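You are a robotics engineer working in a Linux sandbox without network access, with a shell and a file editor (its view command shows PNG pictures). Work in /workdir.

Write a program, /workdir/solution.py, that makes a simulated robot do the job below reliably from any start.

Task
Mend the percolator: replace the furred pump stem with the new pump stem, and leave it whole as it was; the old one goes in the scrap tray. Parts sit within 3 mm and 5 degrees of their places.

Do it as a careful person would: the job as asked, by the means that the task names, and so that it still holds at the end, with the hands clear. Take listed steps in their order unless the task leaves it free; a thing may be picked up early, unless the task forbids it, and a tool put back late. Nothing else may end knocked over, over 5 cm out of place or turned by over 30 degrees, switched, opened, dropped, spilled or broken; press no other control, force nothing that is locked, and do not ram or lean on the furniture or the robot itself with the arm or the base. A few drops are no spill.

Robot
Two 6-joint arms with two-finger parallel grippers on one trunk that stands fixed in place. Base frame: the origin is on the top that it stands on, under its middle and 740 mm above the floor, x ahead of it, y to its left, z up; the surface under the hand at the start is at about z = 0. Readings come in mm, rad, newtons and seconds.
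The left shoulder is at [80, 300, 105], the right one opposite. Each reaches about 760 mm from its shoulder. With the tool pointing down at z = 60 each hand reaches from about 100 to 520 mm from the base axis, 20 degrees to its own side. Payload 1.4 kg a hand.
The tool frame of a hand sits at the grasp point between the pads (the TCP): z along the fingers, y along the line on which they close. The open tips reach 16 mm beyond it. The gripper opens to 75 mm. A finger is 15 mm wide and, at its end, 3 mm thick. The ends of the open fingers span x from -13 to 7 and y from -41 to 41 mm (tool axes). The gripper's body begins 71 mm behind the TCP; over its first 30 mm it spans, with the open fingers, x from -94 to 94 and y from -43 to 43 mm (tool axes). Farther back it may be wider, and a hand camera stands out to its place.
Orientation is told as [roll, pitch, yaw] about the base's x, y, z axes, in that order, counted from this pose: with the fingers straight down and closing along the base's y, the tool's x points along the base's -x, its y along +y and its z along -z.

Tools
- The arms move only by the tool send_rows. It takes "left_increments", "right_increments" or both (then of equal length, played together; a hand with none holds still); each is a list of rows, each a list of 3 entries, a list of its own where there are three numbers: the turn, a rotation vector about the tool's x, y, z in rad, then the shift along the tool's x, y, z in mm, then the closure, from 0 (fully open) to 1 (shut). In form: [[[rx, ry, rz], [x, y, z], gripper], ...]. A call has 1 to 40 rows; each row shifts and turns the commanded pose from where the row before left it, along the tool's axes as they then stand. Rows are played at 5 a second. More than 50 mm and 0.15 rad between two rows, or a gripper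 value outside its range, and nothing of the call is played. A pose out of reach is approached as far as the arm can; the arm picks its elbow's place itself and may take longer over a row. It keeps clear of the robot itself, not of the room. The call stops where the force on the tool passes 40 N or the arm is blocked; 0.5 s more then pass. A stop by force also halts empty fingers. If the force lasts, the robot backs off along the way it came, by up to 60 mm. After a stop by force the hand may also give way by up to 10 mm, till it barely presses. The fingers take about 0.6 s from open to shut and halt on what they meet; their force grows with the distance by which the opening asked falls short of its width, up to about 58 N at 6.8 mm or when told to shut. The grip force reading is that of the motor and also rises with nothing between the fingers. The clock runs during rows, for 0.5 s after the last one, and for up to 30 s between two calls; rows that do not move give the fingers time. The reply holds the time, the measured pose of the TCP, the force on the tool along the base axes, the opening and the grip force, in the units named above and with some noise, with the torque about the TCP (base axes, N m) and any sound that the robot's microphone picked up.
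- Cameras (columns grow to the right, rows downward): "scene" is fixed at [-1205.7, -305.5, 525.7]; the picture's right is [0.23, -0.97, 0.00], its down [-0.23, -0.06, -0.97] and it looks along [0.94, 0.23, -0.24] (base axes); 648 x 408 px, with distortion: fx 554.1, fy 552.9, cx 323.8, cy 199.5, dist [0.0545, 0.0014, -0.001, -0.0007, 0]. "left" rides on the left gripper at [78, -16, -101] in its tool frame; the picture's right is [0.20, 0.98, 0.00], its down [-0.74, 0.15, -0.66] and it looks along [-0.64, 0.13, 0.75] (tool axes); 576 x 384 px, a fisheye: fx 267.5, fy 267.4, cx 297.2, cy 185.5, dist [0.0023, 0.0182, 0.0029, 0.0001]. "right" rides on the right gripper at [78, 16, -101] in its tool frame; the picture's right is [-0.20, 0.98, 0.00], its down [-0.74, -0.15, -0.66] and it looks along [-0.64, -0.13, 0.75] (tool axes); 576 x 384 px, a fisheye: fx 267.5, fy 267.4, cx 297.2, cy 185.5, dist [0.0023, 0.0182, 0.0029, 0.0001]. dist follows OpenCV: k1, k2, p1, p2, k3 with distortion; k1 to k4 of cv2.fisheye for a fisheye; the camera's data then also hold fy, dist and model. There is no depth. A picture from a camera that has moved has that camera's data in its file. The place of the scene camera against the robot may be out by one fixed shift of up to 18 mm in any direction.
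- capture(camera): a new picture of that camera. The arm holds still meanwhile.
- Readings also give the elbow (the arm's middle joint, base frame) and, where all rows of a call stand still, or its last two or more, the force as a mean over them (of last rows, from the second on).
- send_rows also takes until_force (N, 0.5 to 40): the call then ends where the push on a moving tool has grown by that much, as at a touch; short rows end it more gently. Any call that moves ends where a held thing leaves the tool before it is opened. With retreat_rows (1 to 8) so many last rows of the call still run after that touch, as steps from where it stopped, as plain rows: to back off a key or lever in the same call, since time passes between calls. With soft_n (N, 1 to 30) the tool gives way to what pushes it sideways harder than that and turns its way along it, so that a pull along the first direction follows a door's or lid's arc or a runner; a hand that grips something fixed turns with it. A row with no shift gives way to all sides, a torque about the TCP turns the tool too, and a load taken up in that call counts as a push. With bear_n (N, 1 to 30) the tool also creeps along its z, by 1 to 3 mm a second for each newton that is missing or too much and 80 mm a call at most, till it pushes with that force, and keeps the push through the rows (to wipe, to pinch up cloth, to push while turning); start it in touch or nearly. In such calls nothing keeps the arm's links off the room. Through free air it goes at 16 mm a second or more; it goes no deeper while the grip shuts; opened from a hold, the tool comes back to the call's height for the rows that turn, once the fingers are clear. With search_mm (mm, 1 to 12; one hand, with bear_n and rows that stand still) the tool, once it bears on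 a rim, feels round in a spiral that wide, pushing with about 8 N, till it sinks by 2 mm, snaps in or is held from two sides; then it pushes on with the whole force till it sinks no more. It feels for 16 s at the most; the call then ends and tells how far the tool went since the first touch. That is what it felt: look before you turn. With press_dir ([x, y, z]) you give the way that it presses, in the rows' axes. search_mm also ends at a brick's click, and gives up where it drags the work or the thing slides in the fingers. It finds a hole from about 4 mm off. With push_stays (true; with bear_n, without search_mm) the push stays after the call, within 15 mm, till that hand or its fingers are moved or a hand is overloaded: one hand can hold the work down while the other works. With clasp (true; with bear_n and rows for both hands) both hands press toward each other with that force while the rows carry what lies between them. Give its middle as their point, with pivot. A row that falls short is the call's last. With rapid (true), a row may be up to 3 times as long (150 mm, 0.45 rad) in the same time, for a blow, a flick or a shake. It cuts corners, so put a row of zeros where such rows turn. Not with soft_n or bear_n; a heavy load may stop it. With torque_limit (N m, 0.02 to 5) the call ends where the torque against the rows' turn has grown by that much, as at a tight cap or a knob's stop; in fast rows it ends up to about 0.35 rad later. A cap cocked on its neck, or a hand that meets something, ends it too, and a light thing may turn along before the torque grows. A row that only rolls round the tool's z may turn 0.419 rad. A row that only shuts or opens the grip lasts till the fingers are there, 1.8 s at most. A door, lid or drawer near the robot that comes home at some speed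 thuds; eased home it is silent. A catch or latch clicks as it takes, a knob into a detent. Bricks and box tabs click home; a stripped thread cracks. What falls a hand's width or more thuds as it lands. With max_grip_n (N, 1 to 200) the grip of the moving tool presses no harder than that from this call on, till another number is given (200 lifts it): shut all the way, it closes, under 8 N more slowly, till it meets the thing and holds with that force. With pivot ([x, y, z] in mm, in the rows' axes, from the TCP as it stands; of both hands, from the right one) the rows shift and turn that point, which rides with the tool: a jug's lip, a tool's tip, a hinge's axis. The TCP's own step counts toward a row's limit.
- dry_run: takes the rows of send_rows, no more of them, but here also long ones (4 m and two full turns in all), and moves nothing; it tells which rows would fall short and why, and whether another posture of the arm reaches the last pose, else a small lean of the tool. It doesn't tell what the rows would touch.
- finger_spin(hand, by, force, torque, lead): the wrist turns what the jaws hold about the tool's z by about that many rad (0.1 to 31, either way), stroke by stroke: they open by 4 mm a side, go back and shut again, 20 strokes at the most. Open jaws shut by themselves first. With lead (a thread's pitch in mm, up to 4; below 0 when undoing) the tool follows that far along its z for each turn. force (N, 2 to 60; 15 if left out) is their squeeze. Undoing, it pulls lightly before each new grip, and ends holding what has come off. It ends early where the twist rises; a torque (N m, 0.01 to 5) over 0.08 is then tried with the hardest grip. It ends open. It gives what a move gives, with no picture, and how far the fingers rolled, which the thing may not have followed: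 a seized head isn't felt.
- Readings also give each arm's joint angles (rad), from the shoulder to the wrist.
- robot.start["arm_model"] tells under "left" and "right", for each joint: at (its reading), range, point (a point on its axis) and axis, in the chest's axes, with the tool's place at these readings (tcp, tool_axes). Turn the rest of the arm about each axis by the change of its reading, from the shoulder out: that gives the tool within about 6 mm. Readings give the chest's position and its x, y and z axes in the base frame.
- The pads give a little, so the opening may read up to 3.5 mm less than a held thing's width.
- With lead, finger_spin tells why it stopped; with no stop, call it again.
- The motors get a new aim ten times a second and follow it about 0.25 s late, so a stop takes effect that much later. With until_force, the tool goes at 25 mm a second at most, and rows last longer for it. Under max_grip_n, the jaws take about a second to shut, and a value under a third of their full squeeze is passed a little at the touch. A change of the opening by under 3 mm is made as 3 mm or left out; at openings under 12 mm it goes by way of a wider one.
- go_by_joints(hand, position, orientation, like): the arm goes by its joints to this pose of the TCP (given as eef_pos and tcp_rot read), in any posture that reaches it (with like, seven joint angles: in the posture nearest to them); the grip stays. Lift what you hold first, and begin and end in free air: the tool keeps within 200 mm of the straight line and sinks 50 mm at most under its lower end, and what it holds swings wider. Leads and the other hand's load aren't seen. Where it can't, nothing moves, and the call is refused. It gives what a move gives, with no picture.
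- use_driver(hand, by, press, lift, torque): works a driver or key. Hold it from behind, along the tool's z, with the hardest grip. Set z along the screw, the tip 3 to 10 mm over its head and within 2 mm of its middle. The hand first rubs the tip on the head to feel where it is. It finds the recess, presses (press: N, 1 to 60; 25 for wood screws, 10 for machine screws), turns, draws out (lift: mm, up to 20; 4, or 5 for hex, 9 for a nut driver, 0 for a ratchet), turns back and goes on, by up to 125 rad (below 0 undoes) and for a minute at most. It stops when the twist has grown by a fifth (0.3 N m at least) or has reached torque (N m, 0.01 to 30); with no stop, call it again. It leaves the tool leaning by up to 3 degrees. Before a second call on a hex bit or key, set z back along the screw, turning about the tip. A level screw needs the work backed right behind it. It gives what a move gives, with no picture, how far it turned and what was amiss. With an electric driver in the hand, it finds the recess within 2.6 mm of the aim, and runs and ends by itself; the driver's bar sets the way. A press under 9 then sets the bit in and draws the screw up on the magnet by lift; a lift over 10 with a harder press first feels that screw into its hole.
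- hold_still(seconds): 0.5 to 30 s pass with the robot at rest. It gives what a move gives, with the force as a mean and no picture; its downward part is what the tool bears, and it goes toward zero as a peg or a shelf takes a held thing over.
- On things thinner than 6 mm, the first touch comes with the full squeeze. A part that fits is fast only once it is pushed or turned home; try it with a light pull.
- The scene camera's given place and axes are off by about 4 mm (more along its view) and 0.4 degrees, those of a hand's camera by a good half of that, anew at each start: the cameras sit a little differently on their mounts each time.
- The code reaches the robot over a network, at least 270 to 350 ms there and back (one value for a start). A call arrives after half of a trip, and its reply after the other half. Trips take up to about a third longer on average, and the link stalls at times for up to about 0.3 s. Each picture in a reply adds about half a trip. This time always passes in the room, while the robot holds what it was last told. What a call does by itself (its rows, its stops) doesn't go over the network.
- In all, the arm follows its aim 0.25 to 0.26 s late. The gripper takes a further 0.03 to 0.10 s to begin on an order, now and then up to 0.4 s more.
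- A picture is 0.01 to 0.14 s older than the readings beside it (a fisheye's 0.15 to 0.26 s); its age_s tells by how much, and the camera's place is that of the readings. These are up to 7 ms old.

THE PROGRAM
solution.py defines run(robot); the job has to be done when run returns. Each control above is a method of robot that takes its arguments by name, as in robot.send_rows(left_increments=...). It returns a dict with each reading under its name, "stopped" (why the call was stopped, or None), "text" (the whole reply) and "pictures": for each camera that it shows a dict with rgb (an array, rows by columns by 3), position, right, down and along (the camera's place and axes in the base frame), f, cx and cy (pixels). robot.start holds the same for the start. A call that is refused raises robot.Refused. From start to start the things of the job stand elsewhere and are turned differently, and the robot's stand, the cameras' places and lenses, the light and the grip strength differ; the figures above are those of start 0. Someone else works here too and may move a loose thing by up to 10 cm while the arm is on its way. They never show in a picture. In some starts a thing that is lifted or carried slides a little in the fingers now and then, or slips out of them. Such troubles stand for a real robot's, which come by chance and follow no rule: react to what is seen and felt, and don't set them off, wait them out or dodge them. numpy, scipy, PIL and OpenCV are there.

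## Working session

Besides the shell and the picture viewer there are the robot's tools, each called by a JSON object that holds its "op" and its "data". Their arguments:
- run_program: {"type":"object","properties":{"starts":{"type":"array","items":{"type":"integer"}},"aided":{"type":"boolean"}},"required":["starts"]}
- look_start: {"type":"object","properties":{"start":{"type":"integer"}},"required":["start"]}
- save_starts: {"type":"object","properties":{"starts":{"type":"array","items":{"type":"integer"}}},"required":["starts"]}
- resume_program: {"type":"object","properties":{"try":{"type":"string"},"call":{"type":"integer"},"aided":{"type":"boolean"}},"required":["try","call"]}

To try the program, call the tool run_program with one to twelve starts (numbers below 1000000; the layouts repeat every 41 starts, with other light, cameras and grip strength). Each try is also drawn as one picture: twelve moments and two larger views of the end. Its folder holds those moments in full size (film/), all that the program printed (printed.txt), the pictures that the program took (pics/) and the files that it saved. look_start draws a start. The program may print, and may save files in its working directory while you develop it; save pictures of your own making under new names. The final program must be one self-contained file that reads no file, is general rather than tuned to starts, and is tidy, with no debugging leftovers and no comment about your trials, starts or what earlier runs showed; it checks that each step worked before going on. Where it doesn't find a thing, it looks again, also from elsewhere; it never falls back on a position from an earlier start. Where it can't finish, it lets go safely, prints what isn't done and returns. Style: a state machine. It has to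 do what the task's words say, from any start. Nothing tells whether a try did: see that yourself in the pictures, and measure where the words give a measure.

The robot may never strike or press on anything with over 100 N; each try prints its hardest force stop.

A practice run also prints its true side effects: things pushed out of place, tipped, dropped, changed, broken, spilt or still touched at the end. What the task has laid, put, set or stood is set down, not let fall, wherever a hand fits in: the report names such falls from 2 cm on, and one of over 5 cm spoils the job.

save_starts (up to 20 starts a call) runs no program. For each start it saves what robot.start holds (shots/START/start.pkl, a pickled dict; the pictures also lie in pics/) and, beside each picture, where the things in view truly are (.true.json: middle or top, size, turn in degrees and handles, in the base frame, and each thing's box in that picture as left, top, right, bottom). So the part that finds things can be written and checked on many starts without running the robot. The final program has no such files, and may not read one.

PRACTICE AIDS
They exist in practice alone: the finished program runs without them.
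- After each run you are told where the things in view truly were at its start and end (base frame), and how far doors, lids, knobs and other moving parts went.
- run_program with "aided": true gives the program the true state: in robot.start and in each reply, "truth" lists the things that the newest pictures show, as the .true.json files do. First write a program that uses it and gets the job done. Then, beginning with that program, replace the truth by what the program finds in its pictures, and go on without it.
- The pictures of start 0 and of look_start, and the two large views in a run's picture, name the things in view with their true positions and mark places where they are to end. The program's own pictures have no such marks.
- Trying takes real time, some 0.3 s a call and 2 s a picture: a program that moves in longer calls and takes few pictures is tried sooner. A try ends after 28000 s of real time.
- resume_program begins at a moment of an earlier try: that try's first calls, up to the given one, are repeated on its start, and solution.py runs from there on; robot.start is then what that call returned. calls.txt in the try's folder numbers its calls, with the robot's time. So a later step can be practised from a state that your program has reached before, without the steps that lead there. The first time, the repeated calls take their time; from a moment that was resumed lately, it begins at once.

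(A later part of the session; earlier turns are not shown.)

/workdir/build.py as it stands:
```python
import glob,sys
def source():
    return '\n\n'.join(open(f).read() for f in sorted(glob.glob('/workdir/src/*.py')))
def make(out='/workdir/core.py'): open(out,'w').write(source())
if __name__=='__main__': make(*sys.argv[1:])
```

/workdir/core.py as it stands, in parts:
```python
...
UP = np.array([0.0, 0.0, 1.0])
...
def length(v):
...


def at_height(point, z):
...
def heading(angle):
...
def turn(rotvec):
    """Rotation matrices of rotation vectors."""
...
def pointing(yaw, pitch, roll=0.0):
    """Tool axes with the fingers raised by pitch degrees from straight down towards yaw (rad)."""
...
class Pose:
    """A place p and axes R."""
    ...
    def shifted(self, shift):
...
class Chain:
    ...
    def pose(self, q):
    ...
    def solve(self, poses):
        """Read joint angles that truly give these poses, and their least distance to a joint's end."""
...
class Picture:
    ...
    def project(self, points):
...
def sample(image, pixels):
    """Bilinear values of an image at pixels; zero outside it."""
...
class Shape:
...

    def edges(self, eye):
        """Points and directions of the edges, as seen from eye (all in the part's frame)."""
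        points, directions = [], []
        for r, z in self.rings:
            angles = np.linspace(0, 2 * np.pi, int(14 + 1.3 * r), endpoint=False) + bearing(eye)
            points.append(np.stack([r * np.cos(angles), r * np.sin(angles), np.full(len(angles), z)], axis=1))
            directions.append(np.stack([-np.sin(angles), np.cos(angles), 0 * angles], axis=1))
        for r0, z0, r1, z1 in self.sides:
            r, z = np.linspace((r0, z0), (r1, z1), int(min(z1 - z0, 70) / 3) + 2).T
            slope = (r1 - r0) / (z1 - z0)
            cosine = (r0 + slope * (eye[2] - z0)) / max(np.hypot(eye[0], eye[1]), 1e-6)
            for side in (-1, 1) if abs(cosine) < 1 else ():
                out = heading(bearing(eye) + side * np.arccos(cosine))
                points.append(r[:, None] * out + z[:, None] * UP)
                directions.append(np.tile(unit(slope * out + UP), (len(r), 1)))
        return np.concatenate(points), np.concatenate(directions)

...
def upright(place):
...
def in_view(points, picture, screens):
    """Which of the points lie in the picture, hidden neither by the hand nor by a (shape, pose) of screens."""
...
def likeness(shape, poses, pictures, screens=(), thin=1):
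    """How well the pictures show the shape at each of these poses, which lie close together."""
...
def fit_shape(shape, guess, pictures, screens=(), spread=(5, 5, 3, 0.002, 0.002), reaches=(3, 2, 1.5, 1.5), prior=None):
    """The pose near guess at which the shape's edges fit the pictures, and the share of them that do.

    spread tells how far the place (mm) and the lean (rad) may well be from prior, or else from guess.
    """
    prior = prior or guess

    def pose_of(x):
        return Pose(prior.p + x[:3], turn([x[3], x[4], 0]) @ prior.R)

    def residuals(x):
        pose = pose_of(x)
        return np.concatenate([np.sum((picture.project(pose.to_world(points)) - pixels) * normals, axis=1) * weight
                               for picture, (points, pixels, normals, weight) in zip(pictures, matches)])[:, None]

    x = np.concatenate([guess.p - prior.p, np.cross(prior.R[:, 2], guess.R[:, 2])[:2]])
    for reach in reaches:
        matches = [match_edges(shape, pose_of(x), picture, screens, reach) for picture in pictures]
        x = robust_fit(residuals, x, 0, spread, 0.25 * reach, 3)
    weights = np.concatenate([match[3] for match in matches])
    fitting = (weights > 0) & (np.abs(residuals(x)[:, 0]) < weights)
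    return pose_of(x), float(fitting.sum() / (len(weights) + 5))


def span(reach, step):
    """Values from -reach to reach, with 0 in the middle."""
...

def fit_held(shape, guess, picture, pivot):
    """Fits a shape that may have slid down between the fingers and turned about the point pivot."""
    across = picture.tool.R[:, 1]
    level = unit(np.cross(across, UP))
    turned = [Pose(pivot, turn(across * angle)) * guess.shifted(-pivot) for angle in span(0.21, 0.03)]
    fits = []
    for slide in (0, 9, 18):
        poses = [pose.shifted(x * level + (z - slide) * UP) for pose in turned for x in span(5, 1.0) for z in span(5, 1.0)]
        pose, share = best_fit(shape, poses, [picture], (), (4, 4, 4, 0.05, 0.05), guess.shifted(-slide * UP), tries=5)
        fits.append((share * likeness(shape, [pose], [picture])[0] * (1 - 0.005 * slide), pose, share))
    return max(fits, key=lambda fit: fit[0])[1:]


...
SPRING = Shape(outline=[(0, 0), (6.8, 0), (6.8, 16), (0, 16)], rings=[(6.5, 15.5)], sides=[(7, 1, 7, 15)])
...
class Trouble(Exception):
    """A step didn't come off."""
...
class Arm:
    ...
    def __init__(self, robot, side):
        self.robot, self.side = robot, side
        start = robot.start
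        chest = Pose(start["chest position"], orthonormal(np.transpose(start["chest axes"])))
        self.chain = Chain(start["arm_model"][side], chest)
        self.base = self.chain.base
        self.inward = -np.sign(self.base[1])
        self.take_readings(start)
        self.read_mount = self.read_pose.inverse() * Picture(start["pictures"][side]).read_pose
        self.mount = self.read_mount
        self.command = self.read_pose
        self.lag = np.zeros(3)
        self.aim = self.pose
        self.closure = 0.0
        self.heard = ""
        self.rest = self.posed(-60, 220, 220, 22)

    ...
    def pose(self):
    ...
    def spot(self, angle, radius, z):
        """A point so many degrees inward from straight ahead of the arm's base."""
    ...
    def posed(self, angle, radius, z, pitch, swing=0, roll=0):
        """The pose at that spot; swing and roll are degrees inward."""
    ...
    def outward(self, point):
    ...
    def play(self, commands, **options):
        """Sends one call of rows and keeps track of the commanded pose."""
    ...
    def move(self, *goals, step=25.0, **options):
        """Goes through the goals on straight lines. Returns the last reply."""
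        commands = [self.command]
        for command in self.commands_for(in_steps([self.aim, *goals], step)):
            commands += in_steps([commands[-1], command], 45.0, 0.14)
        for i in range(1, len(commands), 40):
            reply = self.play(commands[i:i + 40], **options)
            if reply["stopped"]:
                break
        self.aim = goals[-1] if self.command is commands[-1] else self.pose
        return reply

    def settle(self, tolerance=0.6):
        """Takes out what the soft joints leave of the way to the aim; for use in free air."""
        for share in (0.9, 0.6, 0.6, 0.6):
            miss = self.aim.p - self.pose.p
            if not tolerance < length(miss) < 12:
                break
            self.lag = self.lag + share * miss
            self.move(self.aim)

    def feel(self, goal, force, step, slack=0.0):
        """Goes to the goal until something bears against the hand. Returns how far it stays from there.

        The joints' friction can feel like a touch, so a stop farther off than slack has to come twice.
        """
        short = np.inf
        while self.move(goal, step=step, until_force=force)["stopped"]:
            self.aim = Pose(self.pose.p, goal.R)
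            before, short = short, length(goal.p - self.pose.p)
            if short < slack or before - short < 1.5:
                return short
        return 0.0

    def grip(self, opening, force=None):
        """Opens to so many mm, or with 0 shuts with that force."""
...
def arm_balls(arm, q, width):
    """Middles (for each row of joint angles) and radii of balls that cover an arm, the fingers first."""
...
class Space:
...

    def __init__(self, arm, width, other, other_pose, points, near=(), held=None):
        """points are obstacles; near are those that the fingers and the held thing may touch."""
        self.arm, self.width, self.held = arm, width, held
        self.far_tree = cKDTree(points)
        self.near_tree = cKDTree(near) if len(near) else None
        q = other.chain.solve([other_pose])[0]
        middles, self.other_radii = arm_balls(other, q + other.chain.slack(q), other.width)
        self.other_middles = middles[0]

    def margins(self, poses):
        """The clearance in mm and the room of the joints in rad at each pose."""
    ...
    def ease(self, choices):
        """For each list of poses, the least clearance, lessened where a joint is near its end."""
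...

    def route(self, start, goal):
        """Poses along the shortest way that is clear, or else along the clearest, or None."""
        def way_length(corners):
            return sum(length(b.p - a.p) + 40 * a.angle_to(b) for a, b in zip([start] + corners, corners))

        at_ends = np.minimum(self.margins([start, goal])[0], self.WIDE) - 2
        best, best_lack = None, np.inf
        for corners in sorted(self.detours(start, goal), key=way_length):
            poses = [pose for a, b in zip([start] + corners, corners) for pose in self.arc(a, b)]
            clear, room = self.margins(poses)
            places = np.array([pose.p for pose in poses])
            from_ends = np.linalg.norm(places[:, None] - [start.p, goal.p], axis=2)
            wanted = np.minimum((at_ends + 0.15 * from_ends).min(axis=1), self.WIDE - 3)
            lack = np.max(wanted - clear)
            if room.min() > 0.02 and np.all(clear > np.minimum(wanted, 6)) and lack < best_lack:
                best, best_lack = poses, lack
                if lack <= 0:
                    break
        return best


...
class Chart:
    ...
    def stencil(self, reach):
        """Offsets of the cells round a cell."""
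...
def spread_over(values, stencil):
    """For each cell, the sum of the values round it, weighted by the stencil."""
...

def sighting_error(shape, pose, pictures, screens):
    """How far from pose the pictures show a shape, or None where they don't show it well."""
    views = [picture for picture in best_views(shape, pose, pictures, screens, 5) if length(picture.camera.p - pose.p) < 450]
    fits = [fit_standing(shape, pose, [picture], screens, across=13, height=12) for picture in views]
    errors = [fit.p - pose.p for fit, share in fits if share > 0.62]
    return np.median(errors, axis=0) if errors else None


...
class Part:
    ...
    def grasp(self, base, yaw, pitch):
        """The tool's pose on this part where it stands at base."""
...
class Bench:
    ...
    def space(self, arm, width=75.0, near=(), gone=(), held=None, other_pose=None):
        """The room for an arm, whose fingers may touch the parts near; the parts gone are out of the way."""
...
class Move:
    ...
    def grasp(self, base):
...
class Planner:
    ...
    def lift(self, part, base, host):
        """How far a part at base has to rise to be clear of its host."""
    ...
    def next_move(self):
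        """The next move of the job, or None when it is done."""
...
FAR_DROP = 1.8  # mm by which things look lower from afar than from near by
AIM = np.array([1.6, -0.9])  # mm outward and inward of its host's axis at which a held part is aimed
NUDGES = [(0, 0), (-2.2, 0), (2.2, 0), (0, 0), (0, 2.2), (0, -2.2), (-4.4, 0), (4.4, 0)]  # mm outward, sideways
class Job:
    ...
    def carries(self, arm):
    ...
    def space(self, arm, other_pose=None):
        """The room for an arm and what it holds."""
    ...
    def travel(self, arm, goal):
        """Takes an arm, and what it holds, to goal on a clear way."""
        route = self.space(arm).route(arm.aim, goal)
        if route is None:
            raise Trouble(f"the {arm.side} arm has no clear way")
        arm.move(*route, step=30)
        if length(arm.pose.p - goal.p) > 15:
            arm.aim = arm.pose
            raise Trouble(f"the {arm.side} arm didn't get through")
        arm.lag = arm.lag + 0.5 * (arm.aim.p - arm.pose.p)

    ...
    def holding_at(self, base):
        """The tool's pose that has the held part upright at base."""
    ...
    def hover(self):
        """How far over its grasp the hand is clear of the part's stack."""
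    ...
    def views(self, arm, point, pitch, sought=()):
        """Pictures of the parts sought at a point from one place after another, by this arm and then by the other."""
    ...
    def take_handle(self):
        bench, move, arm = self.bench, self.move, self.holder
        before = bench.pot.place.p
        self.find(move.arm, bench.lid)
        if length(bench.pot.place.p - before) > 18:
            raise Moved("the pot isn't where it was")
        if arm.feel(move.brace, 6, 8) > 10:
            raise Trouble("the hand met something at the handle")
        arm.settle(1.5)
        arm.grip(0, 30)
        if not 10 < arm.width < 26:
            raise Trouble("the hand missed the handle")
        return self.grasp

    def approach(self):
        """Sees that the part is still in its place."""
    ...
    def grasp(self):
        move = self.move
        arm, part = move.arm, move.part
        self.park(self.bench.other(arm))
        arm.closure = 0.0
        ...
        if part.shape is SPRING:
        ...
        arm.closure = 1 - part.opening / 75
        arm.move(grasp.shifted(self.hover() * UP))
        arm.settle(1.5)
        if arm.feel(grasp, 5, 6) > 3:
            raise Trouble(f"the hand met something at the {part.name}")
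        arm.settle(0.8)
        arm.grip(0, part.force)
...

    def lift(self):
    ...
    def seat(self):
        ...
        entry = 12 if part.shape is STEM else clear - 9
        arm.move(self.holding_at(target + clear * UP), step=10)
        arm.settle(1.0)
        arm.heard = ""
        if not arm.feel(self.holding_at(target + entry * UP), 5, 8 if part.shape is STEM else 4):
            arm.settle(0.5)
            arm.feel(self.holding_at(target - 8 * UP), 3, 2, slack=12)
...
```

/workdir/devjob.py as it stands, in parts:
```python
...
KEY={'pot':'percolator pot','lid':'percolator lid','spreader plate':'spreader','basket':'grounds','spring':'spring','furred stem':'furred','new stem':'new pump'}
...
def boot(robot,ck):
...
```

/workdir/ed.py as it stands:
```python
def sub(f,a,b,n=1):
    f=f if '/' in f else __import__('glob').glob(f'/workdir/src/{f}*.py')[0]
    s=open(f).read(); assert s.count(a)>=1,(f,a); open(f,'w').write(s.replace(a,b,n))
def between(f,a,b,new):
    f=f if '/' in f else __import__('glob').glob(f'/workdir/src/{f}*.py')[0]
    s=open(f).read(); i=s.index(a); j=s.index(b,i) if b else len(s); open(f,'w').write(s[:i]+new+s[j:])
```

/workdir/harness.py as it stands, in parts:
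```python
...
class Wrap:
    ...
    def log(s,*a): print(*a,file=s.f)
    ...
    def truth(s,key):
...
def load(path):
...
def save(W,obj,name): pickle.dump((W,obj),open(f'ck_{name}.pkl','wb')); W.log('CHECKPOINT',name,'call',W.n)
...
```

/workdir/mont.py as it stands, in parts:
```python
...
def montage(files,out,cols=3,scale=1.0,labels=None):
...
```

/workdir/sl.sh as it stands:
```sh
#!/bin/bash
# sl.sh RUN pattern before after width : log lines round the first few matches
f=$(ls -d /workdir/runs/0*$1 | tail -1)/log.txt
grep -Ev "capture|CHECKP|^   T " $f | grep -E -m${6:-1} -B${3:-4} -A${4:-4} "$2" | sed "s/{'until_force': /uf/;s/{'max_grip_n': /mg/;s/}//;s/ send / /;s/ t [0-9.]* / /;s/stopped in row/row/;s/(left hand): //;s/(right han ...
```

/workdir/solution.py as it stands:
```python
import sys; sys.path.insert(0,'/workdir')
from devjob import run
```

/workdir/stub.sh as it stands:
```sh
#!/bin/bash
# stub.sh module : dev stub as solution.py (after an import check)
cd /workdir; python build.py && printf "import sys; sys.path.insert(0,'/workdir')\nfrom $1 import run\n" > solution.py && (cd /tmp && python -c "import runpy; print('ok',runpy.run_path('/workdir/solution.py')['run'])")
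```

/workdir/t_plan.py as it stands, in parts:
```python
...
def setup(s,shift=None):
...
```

View /workdir/runs/031_start35/film.png

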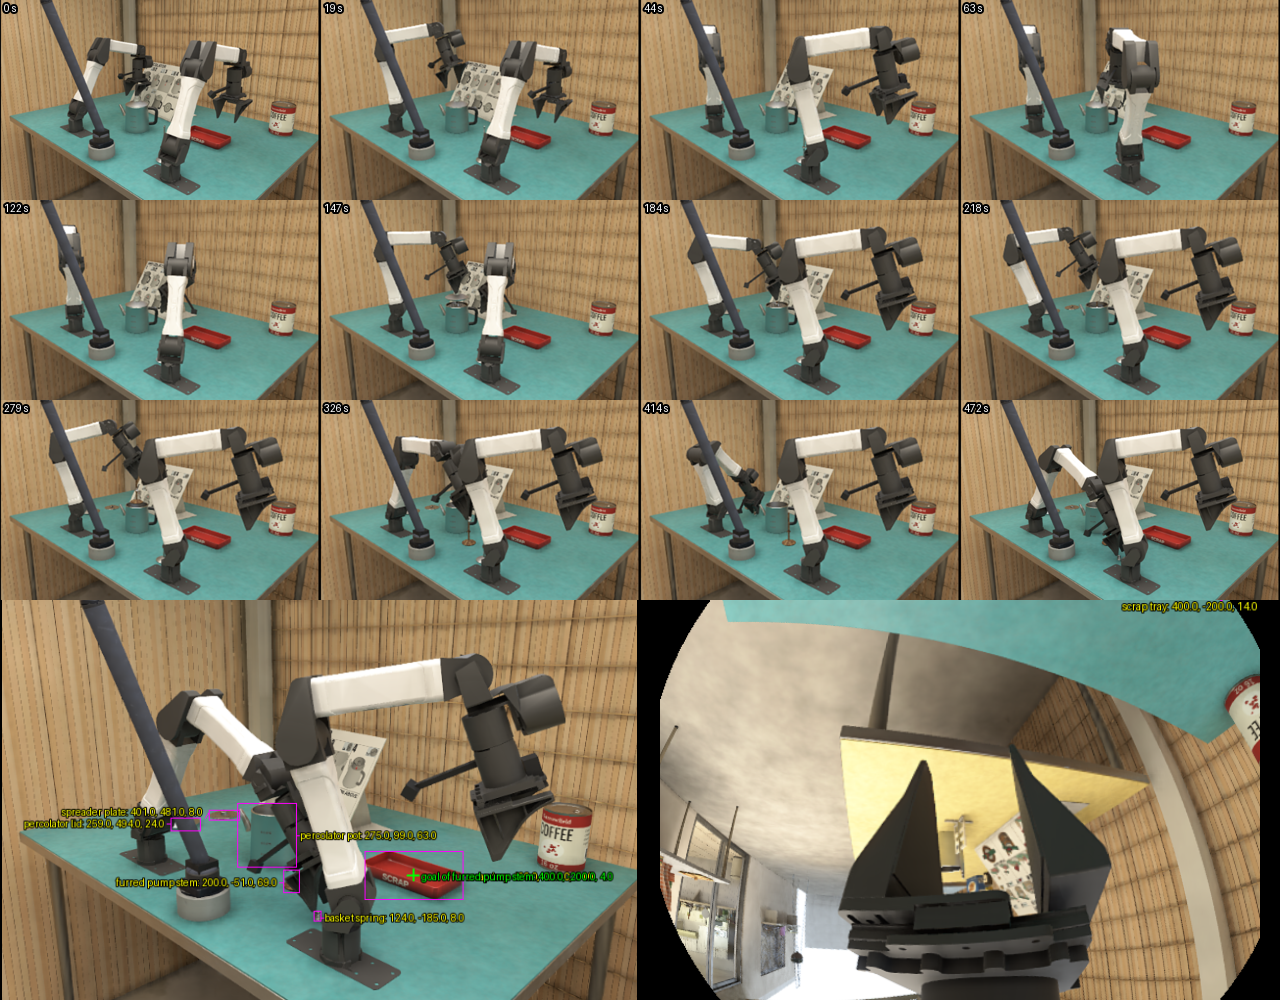

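```bash
cd /workdir && cat > t_meet.py <<'E'
from harness import *
import glob
W,(J,state)=pickle.load(open('runs/031_start35/ck_151.pkl','rb'))
a,b=J.arms
for x in J.arms: x.chain.offsets=np.zeros(6); x.chain.shift=np.zeros(3); x.chain.SAG=np.zeros(6)
print(b.q,b.read_pose.p)
def clear(p,qb,R=None):
    p=np.array(p); pose=Pose(p,a.read_pose.R if R is None else R); q=a.chain.solve([pose])[0]
    m,r=arm_balls(a,q,12.6); mo,ro=arm_balls(b,qb[None],75)
    d=np.linalg.norm(m[0][:,None]-mo[0],axis=2)-r[:,None]-ro; i=np.unravel_index(d.argmin(),d.shape)
    return '%.0f %s'%(d.min(),[int(k) for k in i])
P=[(71.1,-176.7,197.6),(126.7,-205.7,180),(63.1,-173,202.8),(108.6,-186.6,201.4),(105.4,-194,128.4),(124.5,-205.6,91.4),(116.2,-191.3,53.6)]
print([clear(p,b.q) for p in P])
for rest in [(-60,220,220,22),(-60,280,220,22),(-60,320,220,25),(-45,320,220,25),(-75,320,220,25)]:
    q,room=b.chain.solve([b.posed(*rest)]); print(rest,room,q.round(2),[clear(p,q[0]) for p in P])
E
python t_meet.py; grep -h "would meet" runs/024_start13/log.txt | cut -c1-200
```

```text
[-1.  -0.3  1.7  1.4  1.6  0.1] [ 177.1 -481.9  213.8]
['23 [8, 33]', '40 [8, 32]', '23 [8, 33]', '37 [8, 33]', '35 [8, 31]', '42 [8, 30]', '53 [8, 30]']
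(-60, 220, 220, 22) [0.2] [[-1.1 -0.3  1.7  1.4  1.6 -0. ]] ['19 [8, 33]', '39 [8, 32]', '19 [8, 33]', '34 [8, 33]', '33 [8, 31]', '41 [8, 30]', '52 [8, 30]']
(-60, 280, 220, 22) [0.2] [[-1.1 -0.1  1.5  1.3  1.6 -0. ]] ['54 [8, 33]', '46 [8, 32]', '57 [8, 33]', '53 [8, 33]', '48 [8, 31]', '48 [8, 30]', '59 [8, 29]']
(-60, 320, 220, 25) [0.3] [[-1.1  0.   1.4  1.2  1.6 -0. ]] ['72 [8, 32]', '54 [8, 32]', '76 [8, 33]', '67 [8, 33]', '57 [8, 31]', '52 [8, 30]', '62 [8, 29]']
(-45, 320, 220, 25) [0.3] [[-0.8  0.   1.4  1.2  1.6 -0. ]] ['69 [8, 32]', '49 [8, 32]', '73 [8, 33]', '62 [8, 33]', '52 [8, 31]', '48 [8, 30]', '58 [8, 29]']
(-75, 320, 220, 25) [0.3] [[-1.3  0.   1.4  1.2  1.6 -0. ]] ['74 [8, 32]', '58 [8, 32]', '78 [8, 33]', '70 [8, 33]', '60 [8, 31]', '57 [8, 30]', '66 [8, 29]']
248 send r 10  t 517.2 [103.8, 165.9, 210.5] F [-0.5, -1.7, -1.4] w 13.0 27.5 right hand out of reach, approached as far as the arm can: row 10 (row 10: the arm would meet the other arm; short by 13.0
```

```bash
cd /workdir && for d in runs/031*; do awk -v d=$d '/^== (approach|reach_handle)/{m=$5" "$6" "$7" "$8" "$9} /^== /{s=$2} /left the tool/{print d, s, m, "call",$1,$5,$6,$7,$8,$9,$10}' $d/log.txt; done | cut -c1-140; ./sl.sh 31_start27 "basket isn't where" 8 3 140; ./sl.sh 31_start33 "left the tool" 3 12 140 2; python t_rel.py 031; grep -c "nudge [1-9]" runs/031*/log.txt | tr '\n' ' ' | sed 's/runs.031_//g;s/.log.txt//g'
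```

```text
runs/031_start27 align left lid -> pot pitch call 280 t 580.4 [341.7, 314.0, 185.4] F
runs/031_start32 set_down left lid -> [257.8 491.2 call 62 t 161.5 [347.9, 360.8, 142.2] F
runs/031_start33 set_down left spreader plate -> [395.6 call 84 t 206.4 [390.7, 475.5, 47.5] F
runs/031_start33 align left spring -> new stem call 140 t 327.9 [274.0, 84.8, 179.6] F
== choose call 205
== approach call 205 left basket -> new stem pitch 30 swings [0. 0.]
206 l 22  [200.0,549.7,184.4] F [0.4,0.7,0.7] w 74.9 0.0
   search_s BASKET [249.8 626.9   2.8] lean [0. 0.] q 0.63 err [-6.2 -2.1  2.8] tilt 0
== grasp call 207
208 l 8  [256.7,623.2,72.3] F [0.0,-0.1,0.9] w 74.9 0.0
   fit_stan BASKET [243.7 631.2   0.2] lean [0. 0.] q 0.06 err [ 46.7 -22.8   0.2] tilt 0
   search_s BASKET [274.9 660.3   0.6] lean [0. 0.] q 0.10 err [77.9  6.3  0.6] tilt 0
!!  grasp Moved("the basket isn't where it was")
== recover call 209
210 l 11 uf10 [255.3,619.3,176.6] F [-0.1,-0.9,0.1] w 74.9 0.0
== choose call 210
== set_down call 81
82 l 26  [390.7,473.5,69.7] F [-0.2,0.2,-0.5] w 19.6 22.8
   fit_held SPREADER [394.2 476.5  38.5] lean [3.8 2.1] q 0.82 err [-0.8 -0.5  1.5] tilt 4
84 l 2  [390.7,475.5,47.5] F [0.1,0.1,0.3] w 3.5 0.0 row 2 the held thing left the tool; the commanded pose is now the measured one
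!!  set_down Slipped('something slipped from the left hand')
== recover call 84
85 l 2  [390.8,475.4,47.3] F [0.4,0.5,-0.1] w 43.5 0.0
86 l 14 uf10 [389.1,474.9,179.7] F [-1.5,-1.6,0.0] w 43.5 0.1
== check call 86
87 l 5  [307.4,448.0,185.7] F [0.1,-0.7,-0.3] w 74.5 0.0
   search_s SPREADER [392.1 477.4  -1.9] lean [0. 0.] q 0.88 err [-1.9  1.4 -1.9] tilt 0
== choose call 88
== approach call 88 left basket -> [250.1 629.1   0. ] pitch 30 swings [0. 0.]
89 l 18  [274.0,152.2,217.6] F [-0.1,-0.2,0.2] w 74.5 0.1
   search_s POT [297.7 114.1  -1.2] lean [0. 0.] q 0.77 err [-0.8  1.3 -1.2] tilt 0
== grasp call 90
--
== lift call 137
138 l 16 uf8 [329.0,318.7,166.2] F [-1.2,0.4,-0.4] w 12.7 11.3
== align call 139
140 l 22  [274.0,84.8,179.6] F [-0.8,0.5,-1.0] w 0.0 0.1 heard: thud row 15 the held thing left the tool; the commanded pose is now the meas
!!  align Slipped('something slipped from the left hand')
== recover call 140
141 l 2  [274.3,84.8,179.6] F [0.0,-0.5,-0.5] w 37.0 0.1
== check call 141
142 l 5  [284.2,95.0,188.5] F [-0.2,0.6,-1.7] w 75.0 0.0
   search_s SPRING [376.6 172.3   0.1] lean [0. 0.] q 0.62 err [73.6 68.3 -3.9] tilt 0
== choose call 143
!!  choose Trouble('there is no way to put the spring aside')
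== recover call 143
== choose call 143
!!  choose Trouble('there is no way to put the spring aside')
== recover call 143
('basket', 'left') 10 out 2.7 sd 1.4 side 2.1 sd 1.6 out: [3, 2, 3, 3, 2, 2, 3, 7, 2, 3]
('lid', 'left') 10 out 0.5 sd 1.8 side 1.1 sd 1.1 out: [4, 0, 0, 0, 0, 2, 0, 5, 2, 0]
('new', 'left') 10 out 1.6 sd 2.0 side 1.0 sd 0.8 out: [3, 4, 0, 1, 0, 4, 4, 5, 0, 0]
('spreader', 'left') 10 out 1.3 sd 1.7 side 2.0 sd 1.2 out: [6, 2, 0, 2, 0, 2, -1, 3, 1, 0]
('spring', 'left') 10 out 3.9 sd 1.8 side 0.7 sd 1.8 out: [3, 7, 3, 6, 7, 2, 2, 4, 2, 5]
('spring', 'right') 1 out 1.6 sd 0.0 side 0.8 sd 0.0 out: [2]
start15:0 start18:1 start21:0 start27:1 start32:0 start33:0 start34:0 start35:1 start36:0 start37:0 start38:0 start40:0 
```

```bash
cd /workdir && cat > e2.py <<'E'
from ed import *
sub('30','self.rest = self.posed(-60, 220, 220, 22)','self.rest = self.posed(-52, 300, 220, 25)')
sub('30','''            reply = self.play(commands[i:i + 40], **options)
            if reply["stopped"]:
                break''','''            reply = self.play(commands[i:i + 40], **options)
            if reply["stopped"] or self.command is not commands[i:i + 40][-1]:
                break''')
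between('30','    def settle(','    def feel(','''    def settle(self, goal, tolerance, step=25.0):
        """Goes to the goal and takes out what the soft joints leave of the way; for use in free air."""
        if goal is not self.aim:
            self.move(goal, step=step)
        for share in (0.9, 0.6, 0.6, 0.6):
            miss = goal.p - self.pose.p
            if not tolerance < length(miss) < 12 or goal is not self.aim:
                break
            self.lag = self.lag + share * miss
            self.move(goal)
        if length(goal.p - self.pose.p) > tolerance + 3:
            raise Trouble(f"the {self.side} hand doesn't get to its place")

''')
sub('30','''                return short
        return 0.0''','''                return short
        return 0.0 if self.aim is goal else length(goal.p - self.pose.p)''')
sub('60','arm.settle(1.5)\n        arm.grip(0, 30)','arm.settle(arm.aim, 1.5)\n        arm.grip(0, 30)')
sub('60','''        arm.move(grasp.shifted(self.hover() * UP))
        arm.settle(1.5)''','''        arm.settle(grasp.shifted(self.hover() * UP), 1.5)''')
sub('60','arm.settle(0.8)','arm.settle(arm.aim, 0.8)')
sub('60','''        arm.move(self.holding_at(target + clear * UP), step=10)
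        arm.settle(1.0)''','''        arm.settle(self.holding_at(target + clear * UP), 1.0, step=10)''')
sub('60','arm.settle(0.5)','arm.settle(arm.aim, 0.5)')
sub('60','AIM = np.array([1.6, -0.9])','AIM = np.array([2.1, -1.1])')
sub('40','''        self.other_middles = middles[0]
''','''        self.other_middles = middles[0]
        self.other_radii[-14:-7] += 25  # the robot keeps wide of an upper arm
''')
sub('40','''near=(), held=None):
        """points are obstacles; near are those that the fingers and the held thing may touch."""
        self.arm, self.width, self.held = arm, width, held''','''near=(), held=None):
        """points are obstacles; near are those that the fingers and the held thing may touch."""
        self.arm, self.width, self.held = arm, width, held''')
sub('40','''    def route(self, start, goal):
        """Poses along the shortest way that is clear, or else along the clearest, or None."""''','''    def route(self, start, goal, shunned=None):
        """Poses along the shortest way that is clear, or else along the clearest, or None.

        If it can, the way doesn't lead over the point shunned.
        """''')
sub('40','''            lack = np.max(wanted - clear)
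''','''            lack = np.max(wanted - clear)
            if shunned is not None:
                off = np.linalg.norm(np.vstack([places, [start.p, goal.p]])[:, :2] - shunned[:2], axis=1)
                lack = max(lack, 0.12 * (min(115, *off[-2:] - 5) - off.min()))
''')
sub('60','route = self.space(arm).route(arm.aim, goal)','route = self.space(arm).route(arm.aim, goal, self.bench.pot.pose.p if self.carries(arm) else None)')
sub('25','''prior.p + x[:3], turn([x[3], x[4], 0]) @ prior.R)''','''prior.p + x[:3], prior.R @ turn([x[3], x[4], 0]))''')
sub('25','''np.cross(prior.R[:, 2], guess.R[:, 2])[:2]])''','''np.cross(UP, guess.R[:, 2] @ prior.R)[:2]])''')
E
python e2.py; python build.py; python - <<'E'
from harness import *
import glob
for f in sorted(glob.glob('runs/027_start19/p/1[789]*.pkl')):
    p=load(f); t=[t for n,t in p.T.items() if 'spring' in n]
    print(f,t[0] if t else None)
E
```

```text
runs/027_start19/p/175.pkl {'name': 'basket spring', 'centre': [208.0, 22.0, 174.0], 'size': [14.0, 14.0, 16.0], 'yaw': -104.0, 'tilt': 1, 'foot_top_z': [166.0, 182.0]}
runs/027_start19/p/179.pkl {'name': 'basket spring', 'centre': [90.0, 153.0, 7.0], 'size': [14.0, 14.0, 16.0], 'yaw': 5.0, 'tilt': 90, 'foot_top_z': [-3.0, 16.0]}
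runs/027_start19/p/181.pkl {'name': 'basket spring', 'centre': [90.0, 153.0, 7.0], 'size': [14.0, 14.0, 16.0], 'yaw': 5.0, 'tilt': 90, 'foot_top_z': [-3.0, 16.0]}
runs/027_start19/p/183.pkl {'name': 'basket spring', 'centre': [90.0, 153.0, 7.0], 'size': [14.0, 14.0, 16.0], 'yaw': 5.0, 'tilt': 90, 'foot_top_z': [-3.0, 16.0]}
```

```bash
cd /workdir && cat > t_lie.py <<'E'
from dims import *
import glob
O=[];L=[]
for n in (179,181,183):
    p=load(f'runs/027_start19/p/{n}.pkl'); u=p.project(np.array([90,153,7.])); print(n,u,length(p.camera.p-[90,153,7]))
    im=np.ascontiguousarray(p.rgb[:,:,::-1]); cv2.circle(im,tuple(u.astype(int).tolist()),22,(0,0,255),1); O.append(im[::-1,::-1].copy()); L.append(str(n))
montage(O,'v/m.png',3,1,L)
E
python t_lie.py
```

```text
179 [ 201.7 -104.9] 247.37625056441024
181 [124.5 -44.2] 305.60926020440496
183 [ 361.6 -149.7] 281.86826533888996
```

View /workdir/v/m.png

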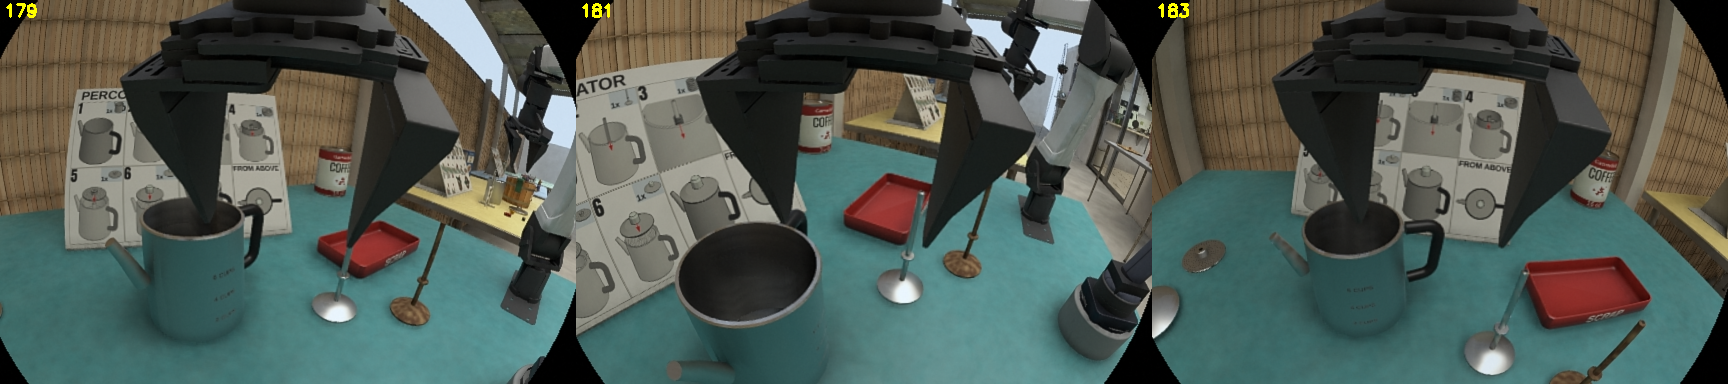

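```bash
cd /workdir && cat > t_lean.py <<'E'
from t_plan import *
J=setup(3); a=J.arms[0]; B=J.bench
sp=B.space(a,37,gone=B.parts)
for r in (150,220,300,400,500):
  for pitch in (-35,-30,-20,0,25):
    G=[]
    for y in range(-180,180,15):
        p=a.spot(0,r,0); axes=pointing(np.radians(y),pitch); low=min((axes@c)[2] for c in([6,0,16],[-4,0,16]))
        G.append(Pose(p+(1.5-low)*UP,axes))
    e=sp.ease([[g,g.shifted(50*UP)] for g in G])
    print(r,'%3d'%pitch,''.join('#' if x>6 else '+' if x>0 else '.' for x in e))
E
python t_lean.py
```

```text
150 -35 .#######################
150 -30 ..#####################.
150 -20 ..#####################.
150   0 ....#######...#######...
150  25 ......#####...#####.....
220 -35 ...#######.....#######..
220 -30 ...########+.+########..
220 -20 ...###################..
220   0 ....#################...
220  25 .....###############....
300 -35 ...#####.........#####..
300 -30 ....#####.......#####...
300 -20 ....#######...#######...
300   0 ....#################...
300  25 .....###############....
400 -35 ....###...........###...
400 -30 ....###...........###...
400 -20 ....###..........####...
400   0 ....####...+#########...
400  25 .....###############....
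500 -35 ...................##...
500 -30 ...................##...
500 -20 ....................+...
500   0 ........................
500  25 .........+##+++.........
```

```bash
cd /workdir && cat > e2.py <<'E'
from ed import *
sub('25','''    def edges(self, eye):''','''    def lying(self, place, yaw):
        """The pose on its side on the table, with its base over place and its top towards yaw."""
        low, high = self.outline[1, 0], self.outline[-2, 0]
        slope = np.arctan2(low - high, self.height)
        return Pose(at_height(place, low * np.cos(slope)), turn([0, 0, yaw]) @ turn([0, np.pi / 2 + slope, 0]))

    def edges(self, eye):''')
sub('25','''def fit_held(''','''def fit_lying(shape, middle, yaws, pictures, screens=(), across=6.0):
    """Fits a shape that lies on its side towards one of the yaws, its widest part within so many mm of middle."""
    offsets = [(x, y, 0) for x in span(across, max(1.0, across / 8)) for y in span(across, max(1.0, across / 8))]
    guesses = []
    for yaw in yaws:
        pose = shape.lying(middle - shape.height / 2 * (shape is SPRING) * heading(yaw), yaw)
        poses = [pose.shifted(offset) for offset in offsets]
        scores = likeness(shape, poses, pictures, screens, thin=2)
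        guesses.append((scores.max(), poses[np.argmax(scores)]))
    fits = [fit_shape(shape, pose, pictures, screens, (3, 3, 2, 0.1, 0.02), (4, 3, 2, 1.5, 1.5))
            for _, pose in sorted(guesses, key=lambda guess: -guess[0])[:4]]
    return max(fits, key=lambda fit: likeness(shape, [fit[0]], pictures, screens)[0])


def fit_held(''')
sub('45','''def sighting_error(''','''def lumps(chart, pictures, screens, radius):
    """For each cell, how much more detail the pictures show within radius of it than round about."""
    x, y = chart.stencil(radius + 24)
    inner, outer = np.hypot(x, y) < radius + 2, np.abs(np.hypot(x, y) - radius - 17) < 7
    total, count = np.zeros((2,) + chart.points.shape[:2])
    for picture in pictures:
        points = chart.points + radius * UP
        xx, _, yy, _ = np.moveaxis(sample(picture.slopes, picture.project(points)), -1, 0)
        shown = in_view(points, picture, screens)
        detail = shown * (xx + yy) / (xx + yy + 25)
        within, around = (spread_over(detail, mask) / (spread_over(shown, mask) + 1) for mask in (inner, outer))
        weight = (spread_over(shown, inner) > 0.7 * inner.sum()) * (250 / np.linalg.norm(points - picture.camera.p, axis=-1)) ** 2
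        total, count = total + weight * (within - 1.5 * around), count + weight
    return total / (count + 0.1)


def sighting_error(''')
E
python e2.py; cat > exp10.py <<'E'
"""drops the spring and photographs it"""
from harness import *
import devjob
def run(robot):
    conf=json.load(open('/workdir/conf.json'))
    W,J,state=devjob.boot(robot,conf['ck'])
    for a in J.arms: a.rest=a.posed(-52,300,220,25)
    J.move=J.planner.next_move(); move=J.move; arm=move.arm; B=J.bench; part=move.part
    J.approach(); J.grasp(); J.lift()
    J.travel(arm,Pose(conf['drop'],pointing(arm.outward(np.array(conf['drop'])),move.pitch+conf.get('tilt',0))))
    part.place=upright(at_height(conf['drop'],0)); J.grip=None
    arm.grip(75); arm.robot.hold_still(seconds=3)
    key=devjob.KEY[part.name]
    def pos(): return np.array(W.truth(key)['centre'],float)
    for pt in (part.place.p,part.place.p+[-150,0,0],part.place.p+[0,-150,0]):
        next(J.views(arm,pt,25)); W.log('RES',W.truth(key))
        if pos()[2]<40: break
    save(W,(J,'choose'),f'{W.n}')
    part.place=upright(at_height(pos(),0))
    for p in J.views(arm,part.place.p,25,[part]): W.log('RES',W.n,W.truth(key))
E
./stub.sh exp10; grep -E "^== approach" runs/031_start18/log.txt; echo '{"ck":"runs/031_start18/ck_'$(grep -E "^== approach.*spring" runs/031_start18/log.txt | awk '{print $4}')'.pkl","drop":[230,230,170],"tilt":8}' > conf.json; cat conf.json
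```

```text
ok <function run at 0x7f72efc9c5e0>
== approach call 71 left spreader plate -> [395.6 478.2   0. ] pitch 30 swings [0. 0.]
== approach call 89 left basket -> [334.4 319.    0. ] pitch 30 swings [0. 0.]
== approach call 109 left furred stem -> [ 99.8 -78.1   0. ] pitch 35 swings [0. 0.]
== approach call 126 left spring -> new stem pitch 35 swings [0. 0.]
== approach call 173 left new stem -> pot pitch 35 swings [0. 0.]
== approach call 196 left basket -> new stem pitch 30 swings [0. 0.]
== approach call 221 left spreader plate -> new stem pitch 30 swings [0. 0.]
== approach call 250 left lid -> pot pitch 25 swings [0. 0.]
== approach call 278 right furred stem -> [ 402. -304.    4.] pitch 30 swings [0. 0.]
{"ck":"runs/031_start18/ck_126.pkl","drop":[230,230,170],"tilt":8}
```

```bash
cd /workdir && ls && wc -l src/*.py && cat conf.json && cat stub.sh && cat exp10.py
```

```text
__pycache__
build.py
calset.pkl
calset2_0.pkl
calset2_1.pkl
cam.py
conf.json
core.py
dev.py
devjob.py
dims.py
e1.py
e2.py
ed.py
exp1.py
exp10.py
exp2.py
exp3.py
exp4.py
exp5.py
exp6.py
exp7.py
exp8.py
exp9.py
fit.py
good_023.py
harness.py
kin.py
lg.sh
mont.py
pics
reg.pkl
runs
sfm.py
shots
show.py
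sl.sh
solution.py
springcalls.py
src
start0
stub.sh
t_15.py
t_bas.py
t_bias.py
t_body.py
t_c15.py
t_c16.py
t_cal.py
t_cal2.py
t_cal3.py
t_cal4.py
t_cal5.py
t_cal6.py
t_check.py
t_dims.py
t_dims2.py
t_fr.py
t_grip.py
t_handle.py
t_held.py
t_ik.py
t_lean.py
t_level.py
t_lie.py
t_map.py
t_meet.py
t_mod.py
t_mod2.py
t_mod3.py
t_off.py
t_plan.py
t_plane.py
t_pp.py
t_pp2.py
t_prep.py
t_probe.py
t_reg.py
t_reg2.py
t_rel.py
t_route.py
t_scale.py
t_scale2.py
t_search.py
t_seat.py
t_set.py
t_spr.py
t_tilt.py
t_touch.py
t_x.py
t_z.py
tab.py
tips.py
train.py
v
vf.py
view.py
zoom.py
   37 src/00_head.py
  153 src/10_geometry.py
  198 src/20_pictures.py
  192 src/25_shapes.py
   21 src/26_parts.py
  151 src/30_arm.py
  128 src/40_room.py
  184 src/45_search.py
  166 src/50_bench.py
  188 src/55_plan.py
  536 src/60_job.py
 1954 total
{"ck":"runs/031_start18/ck_126.pkl","drop":[230,230,170],"tilt":8}
#!/bin/bash
# stub.sh module : dev stub as solution.py (after an import check)
cd /workdir; python build.py && printf "import sys; sys.path.insert(0,'/workdir')\nfrom $1 import run\n" > solution.py && (cd /tmp && python -c "import runpy; print('ok',runpy.run_path('/workdir/solution.py')['run'])")
"""drops the spring and photographs it"""
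from harness import *
import devjob
def run(robot):
    conf=json.load(open('/workdir/conf.json'))
    W,J,state=devjob.boot(robot,conf['ck'])
    for a in J.arms: a.rest=a.posed(-52,300,220,25)
    J.move=J.planner.next_move(); move=J.move; arm=move.arm; B=J.bench; part=move.part
    J.approach(); J.grasp(); J.lift()
    J.travel(arm,Pose(conf['drop'],pointing(arm.outward(np.array(conf['drop'])),move.pitch+conf.get('tilt',0))))
    part.place=upright(at_height(conf['drop'],0)); J.grip=None
    arm.grip(75); arm.robot.hold_still(seconds=3)
    key=devjob.KEY[part.name]
    def pos(): return np.array(W.truth(key)['centre'],float)
    for pt in (part.place.p,part.place.p+[-150,0,0],part.place.p+[0,-150,0]):
        next(J.views(arm,pt,25)); W.log('RES',W.truth(key))
        if pos()[2]<40: break
    save(W,(J,'choose'),f'{W.n}')
    part.place=upright(at_height(pos(),0))
    for p in J.views(arm,part.place.p,25,[part]): W.log('RES',W.n,W.truth(key))
```

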